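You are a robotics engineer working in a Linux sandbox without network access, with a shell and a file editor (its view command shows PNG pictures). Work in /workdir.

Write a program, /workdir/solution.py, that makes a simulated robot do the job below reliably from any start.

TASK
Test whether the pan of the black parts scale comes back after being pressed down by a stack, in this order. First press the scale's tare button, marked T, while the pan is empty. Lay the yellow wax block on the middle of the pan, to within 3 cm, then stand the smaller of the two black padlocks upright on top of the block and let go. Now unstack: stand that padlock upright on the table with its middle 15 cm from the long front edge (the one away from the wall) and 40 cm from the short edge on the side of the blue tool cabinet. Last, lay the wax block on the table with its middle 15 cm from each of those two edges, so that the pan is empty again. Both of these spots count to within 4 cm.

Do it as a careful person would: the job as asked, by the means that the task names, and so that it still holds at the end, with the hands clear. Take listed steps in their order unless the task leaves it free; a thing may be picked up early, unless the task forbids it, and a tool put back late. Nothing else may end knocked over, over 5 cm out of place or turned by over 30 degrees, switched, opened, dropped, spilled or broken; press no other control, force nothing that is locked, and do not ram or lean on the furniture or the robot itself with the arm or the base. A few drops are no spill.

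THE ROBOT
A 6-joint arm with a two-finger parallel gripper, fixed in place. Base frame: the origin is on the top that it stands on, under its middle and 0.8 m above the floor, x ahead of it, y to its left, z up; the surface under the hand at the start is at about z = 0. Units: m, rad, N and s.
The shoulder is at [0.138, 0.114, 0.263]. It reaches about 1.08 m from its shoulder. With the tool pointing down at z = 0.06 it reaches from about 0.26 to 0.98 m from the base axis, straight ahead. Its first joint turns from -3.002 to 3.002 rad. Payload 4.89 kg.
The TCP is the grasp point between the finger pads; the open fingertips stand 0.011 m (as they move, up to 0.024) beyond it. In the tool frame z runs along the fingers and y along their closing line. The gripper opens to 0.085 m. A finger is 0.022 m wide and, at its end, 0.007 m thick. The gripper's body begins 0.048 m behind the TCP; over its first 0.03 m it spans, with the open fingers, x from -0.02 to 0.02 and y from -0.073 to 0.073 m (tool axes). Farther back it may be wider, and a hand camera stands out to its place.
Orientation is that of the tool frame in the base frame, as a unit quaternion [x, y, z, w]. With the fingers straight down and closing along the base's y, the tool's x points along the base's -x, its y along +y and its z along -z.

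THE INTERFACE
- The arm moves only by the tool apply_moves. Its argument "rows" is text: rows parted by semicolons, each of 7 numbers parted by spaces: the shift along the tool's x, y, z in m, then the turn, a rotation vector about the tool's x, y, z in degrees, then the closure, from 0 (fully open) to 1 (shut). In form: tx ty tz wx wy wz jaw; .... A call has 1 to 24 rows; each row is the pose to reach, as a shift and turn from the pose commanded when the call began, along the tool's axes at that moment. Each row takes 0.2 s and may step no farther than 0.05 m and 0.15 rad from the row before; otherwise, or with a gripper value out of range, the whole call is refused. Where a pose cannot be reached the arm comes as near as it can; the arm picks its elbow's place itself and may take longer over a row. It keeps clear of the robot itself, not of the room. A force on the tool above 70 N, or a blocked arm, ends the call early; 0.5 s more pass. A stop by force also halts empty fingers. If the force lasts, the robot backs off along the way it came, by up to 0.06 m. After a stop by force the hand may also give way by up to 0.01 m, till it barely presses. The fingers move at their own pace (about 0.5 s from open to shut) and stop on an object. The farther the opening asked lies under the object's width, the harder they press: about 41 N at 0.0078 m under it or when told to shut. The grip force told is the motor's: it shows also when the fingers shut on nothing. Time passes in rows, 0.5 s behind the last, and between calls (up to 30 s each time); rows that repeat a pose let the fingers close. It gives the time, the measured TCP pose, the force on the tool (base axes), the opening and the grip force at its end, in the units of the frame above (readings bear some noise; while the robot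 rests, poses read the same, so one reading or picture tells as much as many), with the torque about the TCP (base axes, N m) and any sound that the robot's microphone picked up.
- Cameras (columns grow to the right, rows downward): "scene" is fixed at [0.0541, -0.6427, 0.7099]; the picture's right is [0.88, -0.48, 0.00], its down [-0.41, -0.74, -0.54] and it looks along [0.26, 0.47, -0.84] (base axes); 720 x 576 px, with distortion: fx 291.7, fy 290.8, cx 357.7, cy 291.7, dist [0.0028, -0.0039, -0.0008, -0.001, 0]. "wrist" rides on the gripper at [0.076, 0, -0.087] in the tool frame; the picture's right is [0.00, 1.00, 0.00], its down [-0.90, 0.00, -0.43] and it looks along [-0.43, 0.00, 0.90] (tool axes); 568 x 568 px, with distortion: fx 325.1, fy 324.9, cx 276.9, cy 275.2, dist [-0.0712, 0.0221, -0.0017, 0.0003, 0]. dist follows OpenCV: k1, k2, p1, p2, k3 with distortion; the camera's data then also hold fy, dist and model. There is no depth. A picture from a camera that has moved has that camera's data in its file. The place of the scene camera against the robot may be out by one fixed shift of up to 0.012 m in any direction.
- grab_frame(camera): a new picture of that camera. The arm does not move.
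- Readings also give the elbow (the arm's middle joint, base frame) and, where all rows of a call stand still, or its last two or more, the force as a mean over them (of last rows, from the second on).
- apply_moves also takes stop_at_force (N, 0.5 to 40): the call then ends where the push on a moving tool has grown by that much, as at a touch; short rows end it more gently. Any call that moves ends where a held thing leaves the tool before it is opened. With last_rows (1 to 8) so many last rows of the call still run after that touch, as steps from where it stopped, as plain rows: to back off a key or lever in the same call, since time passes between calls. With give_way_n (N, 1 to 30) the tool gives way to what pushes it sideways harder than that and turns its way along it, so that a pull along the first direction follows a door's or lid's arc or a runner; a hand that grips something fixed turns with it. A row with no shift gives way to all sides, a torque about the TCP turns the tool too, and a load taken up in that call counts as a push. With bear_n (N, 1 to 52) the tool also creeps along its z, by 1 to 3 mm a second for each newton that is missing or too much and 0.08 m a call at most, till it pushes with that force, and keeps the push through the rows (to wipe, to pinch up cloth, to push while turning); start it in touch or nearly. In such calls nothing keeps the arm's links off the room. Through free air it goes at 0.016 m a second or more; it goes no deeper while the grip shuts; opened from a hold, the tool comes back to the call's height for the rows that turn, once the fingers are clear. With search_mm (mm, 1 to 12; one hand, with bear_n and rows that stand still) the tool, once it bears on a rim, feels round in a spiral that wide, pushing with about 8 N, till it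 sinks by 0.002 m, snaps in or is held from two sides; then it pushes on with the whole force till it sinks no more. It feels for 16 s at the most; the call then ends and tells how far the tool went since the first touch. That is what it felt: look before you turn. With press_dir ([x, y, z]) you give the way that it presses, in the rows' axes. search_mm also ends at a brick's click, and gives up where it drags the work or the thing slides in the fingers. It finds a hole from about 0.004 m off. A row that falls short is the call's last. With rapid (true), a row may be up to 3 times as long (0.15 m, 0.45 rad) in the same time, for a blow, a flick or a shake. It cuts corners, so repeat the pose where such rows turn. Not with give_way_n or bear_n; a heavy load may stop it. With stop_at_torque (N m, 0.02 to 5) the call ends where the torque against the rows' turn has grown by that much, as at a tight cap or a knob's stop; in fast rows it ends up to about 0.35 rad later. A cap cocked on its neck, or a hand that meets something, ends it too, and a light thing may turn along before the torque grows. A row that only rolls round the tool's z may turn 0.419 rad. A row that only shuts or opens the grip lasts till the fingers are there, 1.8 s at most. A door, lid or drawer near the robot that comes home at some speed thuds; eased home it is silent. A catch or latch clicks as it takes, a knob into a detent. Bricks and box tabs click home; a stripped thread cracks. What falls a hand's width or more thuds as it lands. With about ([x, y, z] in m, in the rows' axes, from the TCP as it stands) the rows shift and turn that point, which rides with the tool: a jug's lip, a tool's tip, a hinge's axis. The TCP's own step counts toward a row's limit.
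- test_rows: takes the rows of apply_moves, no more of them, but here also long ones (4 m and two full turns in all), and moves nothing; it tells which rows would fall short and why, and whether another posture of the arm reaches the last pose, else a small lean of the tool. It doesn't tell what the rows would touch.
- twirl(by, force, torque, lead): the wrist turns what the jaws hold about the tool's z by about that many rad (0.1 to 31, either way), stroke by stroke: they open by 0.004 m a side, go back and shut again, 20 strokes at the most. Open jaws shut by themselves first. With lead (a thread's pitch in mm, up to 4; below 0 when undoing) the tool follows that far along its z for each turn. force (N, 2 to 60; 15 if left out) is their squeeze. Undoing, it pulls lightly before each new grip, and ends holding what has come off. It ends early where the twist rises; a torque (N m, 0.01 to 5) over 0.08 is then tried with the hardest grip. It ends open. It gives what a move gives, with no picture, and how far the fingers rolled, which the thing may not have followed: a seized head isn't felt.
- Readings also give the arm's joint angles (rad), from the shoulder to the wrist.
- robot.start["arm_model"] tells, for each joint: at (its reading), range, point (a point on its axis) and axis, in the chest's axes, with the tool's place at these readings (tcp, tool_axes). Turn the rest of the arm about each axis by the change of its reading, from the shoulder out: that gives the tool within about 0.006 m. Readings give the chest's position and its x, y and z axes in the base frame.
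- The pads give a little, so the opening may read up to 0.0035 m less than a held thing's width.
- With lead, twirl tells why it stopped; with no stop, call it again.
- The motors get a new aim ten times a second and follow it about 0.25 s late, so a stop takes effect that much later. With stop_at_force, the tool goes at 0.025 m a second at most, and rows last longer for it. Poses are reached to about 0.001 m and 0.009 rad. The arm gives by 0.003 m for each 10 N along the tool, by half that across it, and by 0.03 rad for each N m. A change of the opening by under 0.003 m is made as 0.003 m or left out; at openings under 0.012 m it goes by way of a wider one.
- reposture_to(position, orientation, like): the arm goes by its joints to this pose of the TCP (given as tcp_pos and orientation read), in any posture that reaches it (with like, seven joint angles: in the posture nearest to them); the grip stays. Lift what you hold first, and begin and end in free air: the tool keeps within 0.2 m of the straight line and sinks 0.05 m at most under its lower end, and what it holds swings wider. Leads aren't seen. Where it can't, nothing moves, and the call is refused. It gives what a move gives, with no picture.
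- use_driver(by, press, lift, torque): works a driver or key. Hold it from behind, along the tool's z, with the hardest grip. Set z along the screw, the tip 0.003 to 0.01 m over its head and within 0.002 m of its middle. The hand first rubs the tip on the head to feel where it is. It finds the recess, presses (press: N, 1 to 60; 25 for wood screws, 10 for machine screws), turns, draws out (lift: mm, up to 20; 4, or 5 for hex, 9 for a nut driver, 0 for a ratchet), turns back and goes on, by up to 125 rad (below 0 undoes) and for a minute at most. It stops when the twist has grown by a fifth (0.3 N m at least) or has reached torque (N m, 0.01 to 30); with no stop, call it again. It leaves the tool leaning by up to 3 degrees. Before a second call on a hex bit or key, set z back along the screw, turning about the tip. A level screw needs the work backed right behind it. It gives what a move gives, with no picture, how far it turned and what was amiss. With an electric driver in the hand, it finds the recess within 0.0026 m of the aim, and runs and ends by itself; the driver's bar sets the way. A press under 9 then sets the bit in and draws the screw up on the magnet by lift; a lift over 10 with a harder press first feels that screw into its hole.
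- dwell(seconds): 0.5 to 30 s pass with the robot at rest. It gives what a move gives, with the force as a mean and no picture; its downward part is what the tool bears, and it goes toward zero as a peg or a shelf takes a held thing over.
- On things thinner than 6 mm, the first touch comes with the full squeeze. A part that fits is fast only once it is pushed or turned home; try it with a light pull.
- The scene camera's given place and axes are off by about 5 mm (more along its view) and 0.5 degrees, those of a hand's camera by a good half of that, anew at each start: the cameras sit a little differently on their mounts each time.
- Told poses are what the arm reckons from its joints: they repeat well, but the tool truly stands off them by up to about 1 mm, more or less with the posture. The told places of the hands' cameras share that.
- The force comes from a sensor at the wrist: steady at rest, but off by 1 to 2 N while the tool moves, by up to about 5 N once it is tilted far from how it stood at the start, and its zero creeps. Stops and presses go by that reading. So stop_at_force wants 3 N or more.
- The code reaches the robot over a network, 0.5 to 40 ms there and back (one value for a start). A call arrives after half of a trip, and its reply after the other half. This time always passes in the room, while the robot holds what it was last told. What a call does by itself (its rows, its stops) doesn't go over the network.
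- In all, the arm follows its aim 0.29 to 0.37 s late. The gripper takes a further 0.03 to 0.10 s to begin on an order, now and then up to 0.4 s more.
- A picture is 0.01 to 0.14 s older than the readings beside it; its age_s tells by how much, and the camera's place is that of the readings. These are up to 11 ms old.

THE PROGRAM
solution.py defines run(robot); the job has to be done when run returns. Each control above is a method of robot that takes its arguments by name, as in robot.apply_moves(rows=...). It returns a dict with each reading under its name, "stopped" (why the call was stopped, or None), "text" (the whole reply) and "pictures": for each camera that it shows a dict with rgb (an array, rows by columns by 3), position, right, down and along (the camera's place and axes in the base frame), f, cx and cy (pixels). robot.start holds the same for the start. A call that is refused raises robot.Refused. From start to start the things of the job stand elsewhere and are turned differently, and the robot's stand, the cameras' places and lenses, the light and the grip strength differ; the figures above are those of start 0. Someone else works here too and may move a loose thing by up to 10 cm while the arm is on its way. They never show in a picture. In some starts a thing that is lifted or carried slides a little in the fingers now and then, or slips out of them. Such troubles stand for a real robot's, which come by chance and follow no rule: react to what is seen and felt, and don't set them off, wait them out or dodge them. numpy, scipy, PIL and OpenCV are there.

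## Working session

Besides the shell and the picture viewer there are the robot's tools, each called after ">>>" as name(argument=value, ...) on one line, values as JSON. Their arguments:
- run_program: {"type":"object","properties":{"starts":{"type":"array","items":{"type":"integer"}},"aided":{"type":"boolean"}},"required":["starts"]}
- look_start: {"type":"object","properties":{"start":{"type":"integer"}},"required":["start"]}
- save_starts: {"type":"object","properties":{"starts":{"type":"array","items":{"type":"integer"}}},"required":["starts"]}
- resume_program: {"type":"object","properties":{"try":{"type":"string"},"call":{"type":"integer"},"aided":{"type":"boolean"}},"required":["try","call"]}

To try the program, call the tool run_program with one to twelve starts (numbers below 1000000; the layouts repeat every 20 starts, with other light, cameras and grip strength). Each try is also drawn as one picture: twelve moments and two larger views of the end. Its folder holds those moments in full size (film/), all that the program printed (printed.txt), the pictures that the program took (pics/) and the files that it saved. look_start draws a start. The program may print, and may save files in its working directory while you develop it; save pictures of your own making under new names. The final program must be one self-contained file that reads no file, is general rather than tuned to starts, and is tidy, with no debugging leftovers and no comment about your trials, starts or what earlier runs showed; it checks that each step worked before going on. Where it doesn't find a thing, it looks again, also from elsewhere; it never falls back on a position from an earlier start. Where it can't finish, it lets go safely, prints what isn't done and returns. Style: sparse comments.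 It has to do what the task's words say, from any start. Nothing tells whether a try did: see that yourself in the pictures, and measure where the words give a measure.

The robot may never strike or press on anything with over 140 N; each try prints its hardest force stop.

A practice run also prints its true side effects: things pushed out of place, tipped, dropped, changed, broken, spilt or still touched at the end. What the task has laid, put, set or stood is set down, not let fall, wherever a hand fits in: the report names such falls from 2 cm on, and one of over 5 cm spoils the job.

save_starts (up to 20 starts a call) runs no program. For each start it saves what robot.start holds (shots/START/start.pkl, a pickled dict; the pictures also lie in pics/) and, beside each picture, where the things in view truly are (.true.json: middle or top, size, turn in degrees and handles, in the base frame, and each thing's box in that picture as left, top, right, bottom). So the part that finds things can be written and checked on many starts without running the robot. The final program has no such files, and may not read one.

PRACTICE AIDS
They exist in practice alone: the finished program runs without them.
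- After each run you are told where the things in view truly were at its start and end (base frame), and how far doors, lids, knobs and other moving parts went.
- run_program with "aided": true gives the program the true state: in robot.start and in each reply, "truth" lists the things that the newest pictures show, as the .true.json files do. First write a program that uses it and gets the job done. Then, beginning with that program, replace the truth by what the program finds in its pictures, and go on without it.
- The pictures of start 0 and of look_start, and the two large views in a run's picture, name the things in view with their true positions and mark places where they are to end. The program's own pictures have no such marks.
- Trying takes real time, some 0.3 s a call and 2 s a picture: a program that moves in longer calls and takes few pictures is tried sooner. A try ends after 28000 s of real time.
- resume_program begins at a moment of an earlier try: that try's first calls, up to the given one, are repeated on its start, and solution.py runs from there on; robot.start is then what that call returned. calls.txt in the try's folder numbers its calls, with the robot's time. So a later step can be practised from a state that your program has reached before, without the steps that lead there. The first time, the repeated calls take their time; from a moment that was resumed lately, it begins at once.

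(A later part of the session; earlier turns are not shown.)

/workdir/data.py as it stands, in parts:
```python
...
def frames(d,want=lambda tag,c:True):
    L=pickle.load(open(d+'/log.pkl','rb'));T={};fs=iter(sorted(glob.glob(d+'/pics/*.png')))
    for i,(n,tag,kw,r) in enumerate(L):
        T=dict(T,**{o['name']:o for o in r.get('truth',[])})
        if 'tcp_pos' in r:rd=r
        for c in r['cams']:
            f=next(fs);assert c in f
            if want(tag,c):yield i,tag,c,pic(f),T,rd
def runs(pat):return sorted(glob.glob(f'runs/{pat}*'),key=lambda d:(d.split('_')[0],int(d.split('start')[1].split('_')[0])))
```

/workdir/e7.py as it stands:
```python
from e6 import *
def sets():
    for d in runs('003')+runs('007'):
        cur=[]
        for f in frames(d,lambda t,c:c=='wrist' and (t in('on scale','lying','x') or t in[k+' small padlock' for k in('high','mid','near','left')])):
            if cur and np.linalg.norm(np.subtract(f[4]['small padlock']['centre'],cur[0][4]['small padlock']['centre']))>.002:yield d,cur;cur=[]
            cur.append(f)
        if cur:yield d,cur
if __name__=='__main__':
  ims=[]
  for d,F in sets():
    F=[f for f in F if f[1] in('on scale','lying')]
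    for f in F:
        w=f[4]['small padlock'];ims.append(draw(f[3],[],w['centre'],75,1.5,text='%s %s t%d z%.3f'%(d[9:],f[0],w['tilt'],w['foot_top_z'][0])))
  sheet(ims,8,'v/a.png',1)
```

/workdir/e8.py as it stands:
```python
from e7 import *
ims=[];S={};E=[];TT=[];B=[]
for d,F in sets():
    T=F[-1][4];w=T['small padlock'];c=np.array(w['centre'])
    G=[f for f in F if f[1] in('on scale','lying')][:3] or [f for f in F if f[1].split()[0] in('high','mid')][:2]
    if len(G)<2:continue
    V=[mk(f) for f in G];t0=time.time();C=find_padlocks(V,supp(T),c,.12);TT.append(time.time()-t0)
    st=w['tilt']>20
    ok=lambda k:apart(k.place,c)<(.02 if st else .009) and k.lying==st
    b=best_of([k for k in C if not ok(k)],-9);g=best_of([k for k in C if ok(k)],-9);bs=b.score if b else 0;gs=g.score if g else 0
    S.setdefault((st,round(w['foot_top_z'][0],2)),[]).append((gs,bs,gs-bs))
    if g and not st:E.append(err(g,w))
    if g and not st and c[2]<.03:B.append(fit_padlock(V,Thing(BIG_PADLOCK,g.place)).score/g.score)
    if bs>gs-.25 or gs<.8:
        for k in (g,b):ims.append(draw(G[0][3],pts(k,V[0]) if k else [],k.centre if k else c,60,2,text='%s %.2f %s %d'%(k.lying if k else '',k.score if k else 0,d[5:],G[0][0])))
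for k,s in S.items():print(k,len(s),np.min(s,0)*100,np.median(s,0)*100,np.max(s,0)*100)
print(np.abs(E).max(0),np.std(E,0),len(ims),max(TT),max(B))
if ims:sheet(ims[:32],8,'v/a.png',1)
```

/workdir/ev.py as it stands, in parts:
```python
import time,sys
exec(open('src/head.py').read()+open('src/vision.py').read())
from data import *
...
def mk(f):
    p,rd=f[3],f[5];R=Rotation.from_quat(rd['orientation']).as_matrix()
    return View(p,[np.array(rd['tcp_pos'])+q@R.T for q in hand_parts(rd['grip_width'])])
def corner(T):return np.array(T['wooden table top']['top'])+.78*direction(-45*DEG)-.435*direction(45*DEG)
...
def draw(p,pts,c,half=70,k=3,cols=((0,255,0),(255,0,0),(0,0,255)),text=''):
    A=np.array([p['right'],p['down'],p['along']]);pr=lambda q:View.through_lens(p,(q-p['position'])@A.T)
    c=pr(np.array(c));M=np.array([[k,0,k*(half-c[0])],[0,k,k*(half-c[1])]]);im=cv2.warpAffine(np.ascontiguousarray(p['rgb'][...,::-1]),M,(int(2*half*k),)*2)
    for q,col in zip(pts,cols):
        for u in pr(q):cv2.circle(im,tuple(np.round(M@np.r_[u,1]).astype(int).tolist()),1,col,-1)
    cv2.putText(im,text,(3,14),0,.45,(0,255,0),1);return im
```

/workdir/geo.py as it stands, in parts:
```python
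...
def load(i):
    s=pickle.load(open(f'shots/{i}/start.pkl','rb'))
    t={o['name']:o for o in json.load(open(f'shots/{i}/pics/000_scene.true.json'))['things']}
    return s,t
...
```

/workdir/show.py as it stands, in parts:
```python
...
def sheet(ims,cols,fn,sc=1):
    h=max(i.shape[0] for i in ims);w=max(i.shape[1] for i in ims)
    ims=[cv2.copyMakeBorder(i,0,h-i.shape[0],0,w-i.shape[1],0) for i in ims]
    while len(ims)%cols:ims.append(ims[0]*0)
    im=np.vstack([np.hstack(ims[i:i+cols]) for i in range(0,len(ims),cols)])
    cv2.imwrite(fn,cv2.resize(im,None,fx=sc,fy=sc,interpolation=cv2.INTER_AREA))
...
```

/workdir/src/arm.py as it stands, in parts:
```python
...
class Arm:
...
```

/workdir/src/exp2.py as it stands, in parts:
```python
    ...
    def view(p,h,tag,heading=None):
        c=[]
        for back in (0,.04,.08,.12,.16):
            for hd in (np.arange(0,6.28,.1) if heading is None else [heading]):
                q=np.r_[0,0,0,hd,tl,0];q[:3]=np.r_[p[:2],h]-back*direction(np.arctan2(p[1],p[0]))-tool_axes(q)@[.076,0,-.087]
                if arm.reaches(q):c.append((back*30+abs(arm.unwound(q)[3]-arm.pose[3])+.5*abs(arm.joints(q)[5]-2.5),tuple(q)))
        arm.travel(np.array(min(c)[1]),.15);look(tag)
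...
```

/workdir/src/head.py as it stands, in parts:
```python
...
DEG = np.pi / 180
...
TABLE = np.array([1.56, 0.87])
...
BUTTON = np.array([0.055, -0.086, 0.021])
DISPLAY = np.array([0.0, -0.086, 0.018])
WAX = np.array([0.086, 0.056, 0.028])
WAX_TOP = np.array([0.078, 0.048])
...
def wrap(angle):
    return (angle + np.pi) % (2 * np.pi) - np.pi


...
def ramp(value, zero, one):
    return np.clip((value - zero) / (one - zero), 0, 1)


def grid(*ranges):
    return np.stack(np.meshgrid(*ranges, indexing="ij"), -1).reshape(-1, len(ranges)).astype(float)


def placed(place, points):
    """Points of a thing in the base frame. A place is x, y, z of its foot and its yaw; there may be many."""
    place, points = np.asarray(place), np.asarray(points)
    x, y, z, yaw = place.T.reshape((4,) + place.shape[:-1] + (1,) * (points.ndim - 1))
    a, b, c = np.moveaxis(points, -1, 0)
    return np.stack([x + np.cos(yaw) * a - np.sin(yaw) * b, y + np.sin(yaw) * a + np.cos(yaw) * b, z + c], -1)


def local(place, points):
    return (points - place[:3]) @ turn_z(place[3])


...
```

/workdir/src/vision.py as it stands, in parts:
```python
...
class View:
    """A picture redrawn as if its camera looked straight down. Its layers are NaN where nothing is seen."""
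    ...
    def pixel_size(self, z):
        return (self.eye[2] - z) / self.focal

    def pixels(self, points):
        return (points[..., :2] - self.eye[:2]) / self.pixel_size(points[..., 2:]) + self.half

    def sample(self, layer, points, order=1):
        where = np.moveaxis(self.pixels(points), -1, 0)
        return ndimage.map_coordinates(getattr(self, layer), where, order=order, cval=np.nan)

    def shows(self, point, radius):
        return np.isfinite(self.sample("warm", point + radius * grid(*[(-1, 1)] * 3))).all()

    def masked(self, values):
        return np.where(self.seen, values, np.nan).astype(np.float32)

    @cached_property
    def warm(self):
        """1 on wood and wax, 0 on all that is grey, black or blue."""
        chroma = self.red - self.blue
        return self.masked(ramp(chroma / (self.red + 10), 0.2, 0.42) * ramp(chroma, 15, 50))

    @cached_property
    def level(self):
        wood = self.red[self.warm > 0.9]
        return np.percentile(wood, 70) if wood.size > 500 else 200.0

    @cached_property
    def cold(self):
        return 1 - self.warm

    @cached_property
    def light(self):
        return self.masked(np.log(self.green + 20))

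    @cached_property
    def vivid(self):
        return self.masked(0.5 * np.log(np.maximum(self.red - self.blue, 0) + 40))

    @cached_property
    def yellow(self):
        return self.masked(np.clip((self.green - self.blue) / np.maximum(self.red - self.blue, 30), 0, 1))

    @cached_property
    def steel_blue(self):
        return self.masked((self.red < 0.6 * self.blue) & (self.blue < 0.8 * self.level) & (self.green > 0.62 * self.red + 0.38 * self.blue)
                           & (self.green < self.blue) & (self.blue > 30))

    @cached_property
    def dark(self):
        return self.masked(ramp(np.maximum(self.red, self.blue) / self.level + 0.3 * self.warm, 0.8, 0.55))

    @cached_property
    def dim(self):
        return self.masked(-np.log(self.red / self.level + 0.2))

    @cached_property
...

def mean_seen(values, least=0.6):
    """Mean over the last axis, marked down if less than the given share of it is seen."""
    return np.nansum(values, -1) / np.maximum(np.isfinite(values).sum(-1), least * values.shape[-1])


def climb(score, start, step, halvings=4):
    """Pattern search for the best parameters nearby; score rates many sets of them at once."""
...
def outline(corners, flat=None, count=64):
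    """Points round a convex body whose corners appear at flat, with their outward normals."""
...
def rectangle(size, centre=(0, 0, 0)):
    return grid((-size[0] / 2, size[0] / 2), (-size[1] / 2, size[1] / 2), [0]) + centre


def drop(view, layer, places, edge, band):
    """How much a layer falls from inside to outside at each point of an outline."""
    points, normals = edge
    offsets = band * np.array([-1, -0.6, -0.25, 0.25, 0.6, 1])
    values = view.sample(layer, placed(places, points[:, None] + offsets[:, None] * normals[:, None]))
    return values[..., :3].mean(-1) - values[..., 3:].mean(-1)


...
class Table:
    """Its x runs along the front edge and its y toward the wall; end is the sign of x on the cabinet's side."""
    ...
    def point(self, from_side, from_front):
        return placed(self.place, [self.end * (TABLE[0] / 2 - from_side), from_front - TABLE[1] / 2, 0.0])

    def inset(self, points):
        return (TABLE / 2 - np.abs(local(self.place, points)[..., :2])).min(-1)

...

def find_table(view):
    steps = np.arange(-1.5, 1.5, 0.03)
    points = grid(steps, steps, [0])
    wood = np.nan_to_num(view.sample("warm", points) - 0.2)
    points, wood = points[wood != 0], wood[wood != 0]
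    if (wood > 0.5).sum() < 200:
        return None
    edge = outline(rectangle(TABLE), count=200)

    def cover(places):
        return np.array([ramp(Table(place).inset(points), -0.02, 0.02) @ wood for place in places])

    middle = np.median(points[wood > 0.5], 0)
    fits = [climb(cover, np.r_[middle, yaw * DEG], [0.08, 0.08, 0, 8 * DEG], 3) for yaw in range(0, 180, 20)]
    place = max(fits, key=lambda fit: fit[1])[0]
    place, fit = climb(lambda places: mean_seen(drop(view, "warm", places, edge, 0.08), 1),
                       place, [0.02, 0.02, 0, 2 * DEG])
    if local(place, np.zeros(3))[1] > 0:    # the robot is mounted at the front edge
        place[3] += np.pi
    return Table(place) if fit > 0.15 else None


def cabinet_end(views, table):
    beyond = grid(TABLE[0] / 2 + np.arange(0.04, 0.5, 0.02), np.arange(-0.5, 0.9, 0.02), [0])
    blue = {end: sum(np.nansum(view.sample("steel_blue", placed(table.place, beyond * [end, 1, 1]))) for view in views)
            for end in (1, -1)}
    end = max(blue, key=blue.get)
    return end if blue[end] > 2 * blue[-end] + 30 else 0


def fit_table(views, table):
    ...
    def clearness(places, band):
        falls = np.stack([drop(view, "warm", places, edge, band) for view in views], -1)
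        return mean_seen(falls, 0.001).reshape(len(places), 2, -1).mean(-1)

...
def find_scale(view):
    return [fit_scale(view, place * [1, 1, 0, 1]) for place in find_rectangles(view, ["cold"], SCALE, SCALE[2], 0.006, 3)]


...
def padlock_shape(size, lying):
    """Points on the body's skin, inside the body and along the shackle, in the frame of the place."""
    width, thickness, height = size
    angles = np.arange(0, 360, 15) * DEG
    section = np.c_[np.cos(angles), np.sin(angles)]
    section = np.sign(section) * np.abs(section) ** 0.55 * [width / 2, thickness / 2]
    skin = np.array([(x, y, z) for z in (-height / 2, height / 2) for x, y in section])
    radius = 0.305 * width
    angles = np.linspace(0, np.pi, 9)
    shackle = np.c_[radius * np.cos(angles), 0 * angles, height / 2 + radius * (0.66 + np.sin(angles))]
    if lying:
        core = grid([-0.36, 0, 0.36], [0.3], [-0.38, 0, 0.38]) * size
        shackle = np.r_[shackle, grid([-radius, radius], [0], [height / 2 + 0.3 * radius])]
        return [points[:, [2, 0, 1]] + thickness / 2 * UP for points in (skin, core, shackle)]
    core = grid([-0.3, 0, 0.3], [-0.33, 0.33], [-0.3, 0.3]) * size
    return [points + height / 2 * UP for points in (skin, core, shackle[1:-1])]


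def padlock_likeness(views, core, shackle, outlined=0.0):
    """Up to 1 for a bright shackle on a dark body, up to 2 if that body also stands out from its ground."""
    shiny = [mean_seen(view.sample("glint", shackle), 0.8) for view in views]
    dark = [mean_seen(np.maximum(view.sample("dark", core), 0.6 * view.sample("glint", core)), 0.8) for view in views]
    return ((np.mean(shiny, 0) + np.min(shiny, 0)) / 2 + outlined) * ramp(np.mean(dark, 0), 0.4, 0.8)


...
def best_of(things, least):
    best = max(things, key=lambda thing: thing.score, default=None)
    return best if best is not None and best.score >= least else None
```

View /workdir/v/a.png

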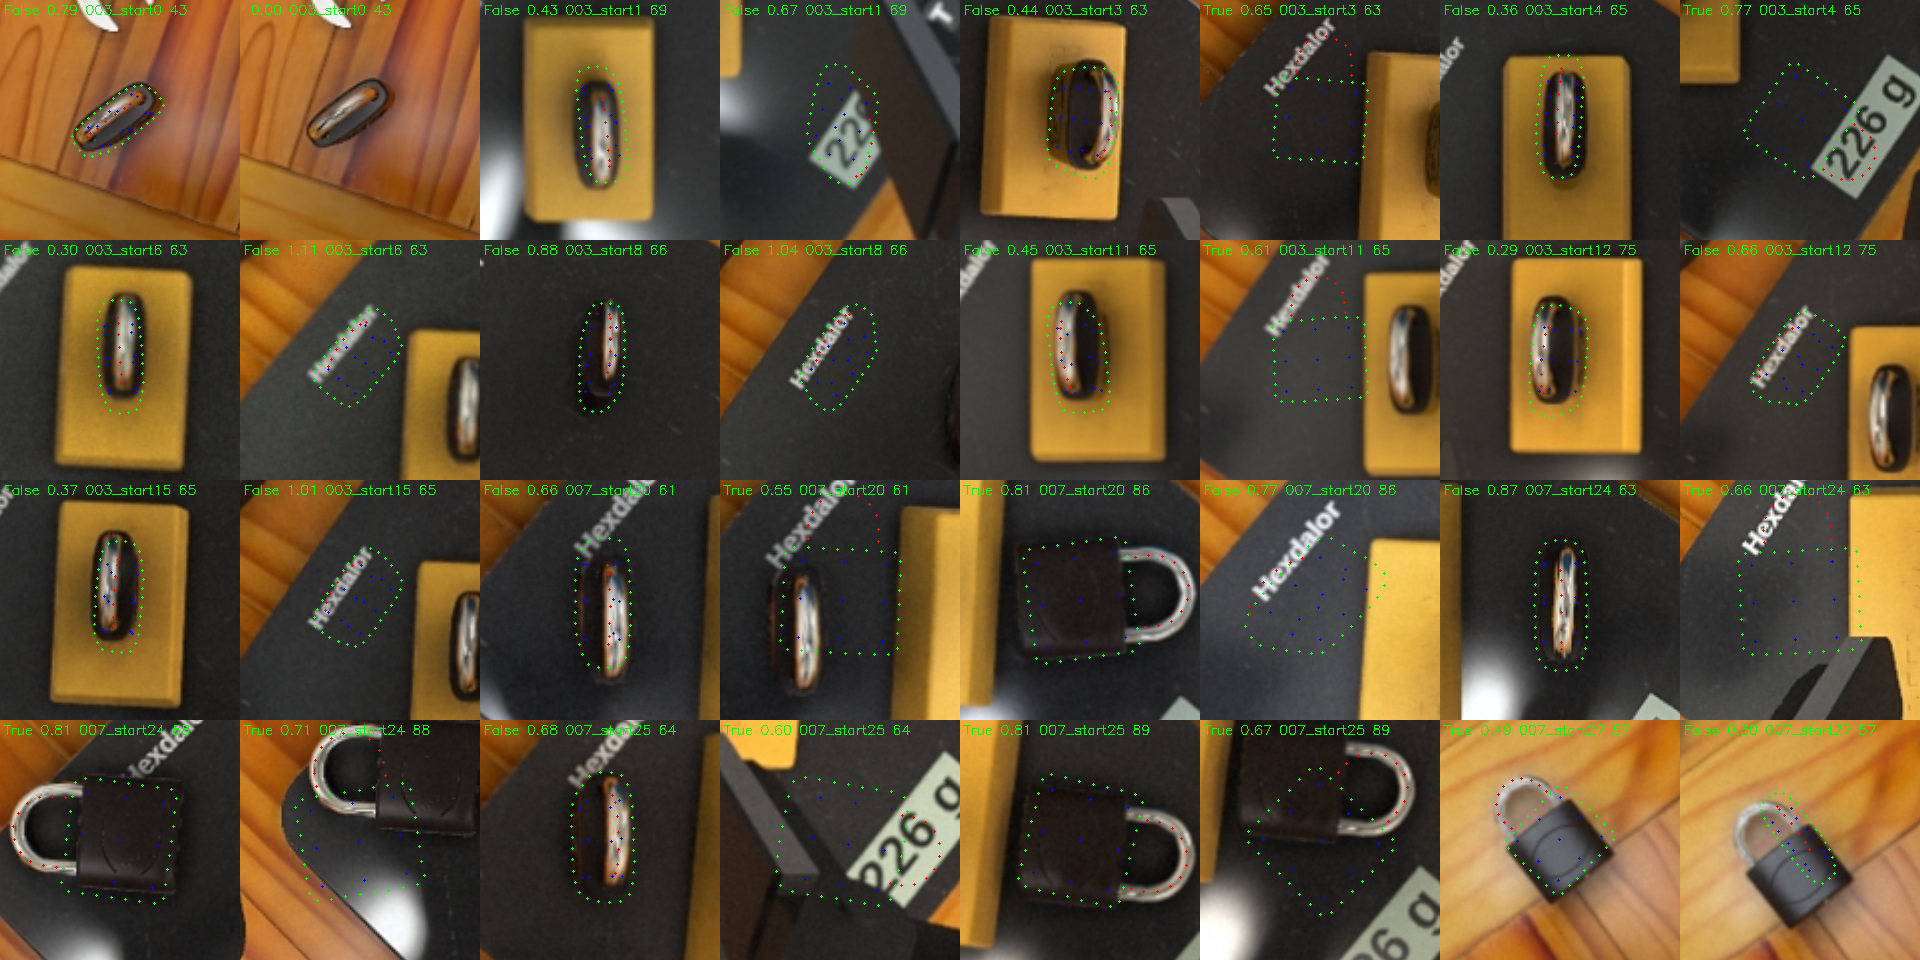

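View /workdir/v/b.png

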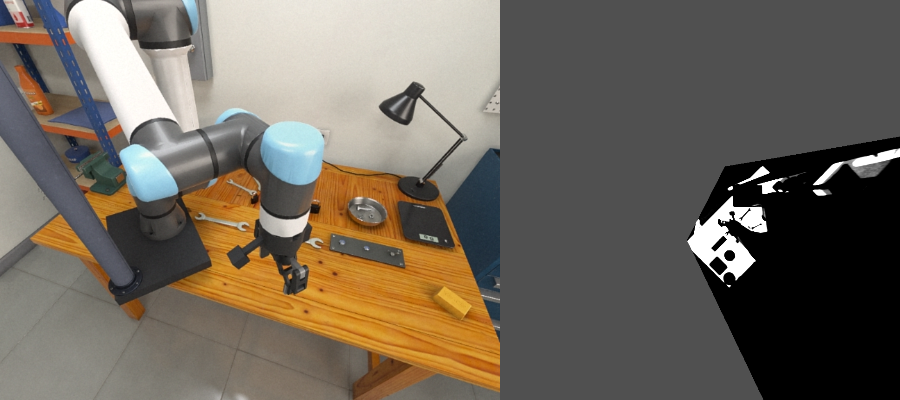

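```bash
cd /workdir && python - <<'E'
s=open('src/vision.py').read()
a=s.index("    @cached_property\n    def dark");b=s.index("def mean_seen")
s=s[:a]+'''    @cached_property
    def dull(self):
        brightness = np.maximum(self.red, 2 * self.blue - self.red) / self.level
        return ramp(brightness + 0.3 * np.nan_to_num(self.warm), 0.8, 0.55).astype(np.float32)

    @cached_property
    def dark(self):
        """1 on black bodies, also where a shackle lies across them."""
        return self.masked(cv2.morphologyEx(self.dull, cv2.MORPH_CLOSE, self.disc(0.009)))

    @cached_property
    def dim(self):
        return self.masked(-np.log(self.red / self.level + 0.2))

    @cached_property
    def bare(self):
        clutter = ((self.warm < 0.5) | (self.dull > 0.8) | ~self.seen).astype(np.uint8)
        return self.masked(1 - cv2.dilate(clutter, self.disc(0.007)))

    @cached_property
    def glint(self):
        """1 on thin bright metal."""
        blue = cv2.GaussianBlur(np.minimum(self.blue, self.green), (0, 0), 0.0011 / self.pixel_size(0.04))
        return self.masked(np.tanh(cv2.morphologyEx(blue, cv2.MORPH_TOPHAT, self.disc(0.011)) / (0.35 * self.level)))

    def mute(self, corners):
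        """Keeps white print within these corners from passing for metal."""
        inside = np.zeros(self.seen.shape, np.uint8)
        cv2.fillConvexPoly(inside, cv2.convexHull(self.pixels(corners)[:, ::-1].astype(np.int32)), 1)
        np.minimum(self.glint, 0.3, out=self.glint, where=inside > 0)


'''+s[b:]
s=s.replace('''    def masked(self''','''    def disc(self, diameter):
        return cv2.getStructuringElement(cv2.MORPH_ELLIPSE, (int(diameter / self.pixel_size(0.04)) | 1,) * 2)

    def masked(self''')
a=s.index("def find_table");b=s.index("def cabinet_end")
s=s[:a]+'''def table_edge(views, places, edge, band):
    return mean_seen(np.stack([drop(view, "warm", places, edge, band) for view in views], -1), 0.001)


def find_table(views):
    steps = np.arange(-1.5, 1.5, 0.04)
    points = grid(steps, steps, [0])
    wood = np.nan_to_num(np.fmax.reduce([view.sample("warm", points) for view in views]) - 0.08)
    points, wood = points[wood != 0], wood[wood != 0]
    if (wood > 0.5).sum() < 100:
        return None
    edge = outline(rectangle(TABLE), count=120)

    def cover(places):
        return np.array([ramp(Table(place).inset(points), -0.02, 0.02) @ wood for place in places]) / (wood > 0.5).sum()

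    def edged(places):
        return table_edge(views, places, edge, 0.08).mean(-1)

    middle = np.median(points[wood > 0.5], 0)
    places = np.array([climb(cover, np.r_[middle, yaw * DEG], [0.08, 0.08, 0, 8 * DEG], 3)[0]
                       for yaw in range(0, 180, 30)])
    place, fit = climb(edged, places[np.argmax(cover(places) + edged(places))], [0.02, 0.02, 0, 2 * DEG], 3)
    if local(place, np.zeros(3))[1] > 0:    # the robot is mounted at the front edge
        place[3] += np.pi
    return Table(place) if fit > 0.15 else None


'''+s[b:]
s=s.replace('''        falls = np.stack([drop(view, "warm", places, edge, band) for view in views], -1)
        return mean_seen(falls, 0.001).reshape(len(places), 2, -1).mean(-1)''','''        return table_edge(views, places, edge, band).reshape(len(places), 2, -1).mean(-1)''')
s=s.replace('mean_seen(np.maximum(view.sample("dark", core), 0.6 * view.sample("glint", core)), 0.8)','mean_seen(view.sample("dark", core), 0.8)')
s=s.replace("core = grid([-0.3, 0, 0.3], [-0.33, 0.33], [-0.3, 0.3]) * size","core = grid([-0.3, 0, 0.3], [0], [-0.3, 0.3]) * size")
open('src/vision.py','w').write(s)
h=open('src/head.py').read()
h=h.replace("WAX = np","LABEL = np.array([0.0, 0.088, 0.018])\nWAX = np",1)
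open('src/head.py','w').write(h)
E
python - <<'E'
from ev import *
ims=[]
for d in runs('003')[:6]:
    f=list(frames(d,lambda t,c:t=='scale'))[0];v=mk(f);s=best_of(find_scale(v),0)
    ims.append(draw(f[3],[placed(s.place,outline(q)[0]) for q in (rectangle([.05,.016],LABEL),rectangle([.074,.032],DISPLAY),rectangle([.02,.02],BUTTON))],s.centre,160,1))
sheet(ims,6,'v/b.png',1)
out=[]
for i in range(60):
    s,T=load(i);v=View(s['pictures']['scene'],focal=110);t=find_table([v,mk((0,0,0,s['pictures']['wrist'],0,s))]);t.end=1
    out.append(np.r_[(t.point(0,0)-corner(T))[:2]*1000,wrap(t.place[3]+45*DEG)/DEG])
print(np.min(out,0),np.max(out,0))
exec(open('src/arm.py').read())
class R:start=s
a=Arm(R);np.set_printoptions(precision=3);print(a.hub,a.upper,a.fore,a.side,a.neck,a.hand,a.limits.T)
E
sed -i 's/V=\[mk(f) for f in G\];/V=[mk(f) for f in G];sp=np.r_[np.array(T["parts scale pan"]["top"][:2])-.0127,0,-45*DEG];[v.mute(placed(sp,q)) for v in V for q in (rectangle([.05,.018],LABEL),rectangle([.076,.034],DISPLAY),rectangle([.02,.02],BUTTON))];/' e8.py; python e8.py
```

```text
[-201.5  -24.   -13. ] [42.6 34.1  3. ]
[0.06  0.    0.263] 0.42502777005923575 0.3919953492195551 0.13400129999999996 0.10003384000000005 0.24200316 [[-2.967 -1.658  0.035 -1.152 -2.967 -3.054]
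 [ 2.967  1.955  2.862  4.765  2.967  3.054]]
(False, 0.0) 19 [96.5  0.  96.5] [120.1   0.  118.3] [137.   20.8 137. ]
(False, 0.05) 8 [ 33.1  39.3 -16.5] [155.8  49.3 106.6] [177.4  63.1 122.7]
(False, 0.02) 5 [52.7 37.1 13.2] [66.7 39.6 27.9] [87.  57.8 44.6]
(True, 0.0) 2 [49.1 39.1 10. ] [69.3 44.2 25.1] [89.5 49.3 40.2]
(True, 0.02) 5 [76.8 38.2 10.2] [80.9 67.2 11.7] [81.2 71.  41.5]
(False, 0.03) 1 [  0.   50.8 -50.8] [  0.   50.8 -50.8] [  0.   50.8 -50.8]
[ 5.2  5.   0.5 20. ] [2.7 2.5 0.  4.1] 24 1.053091049194336 0.6326398847521887
```

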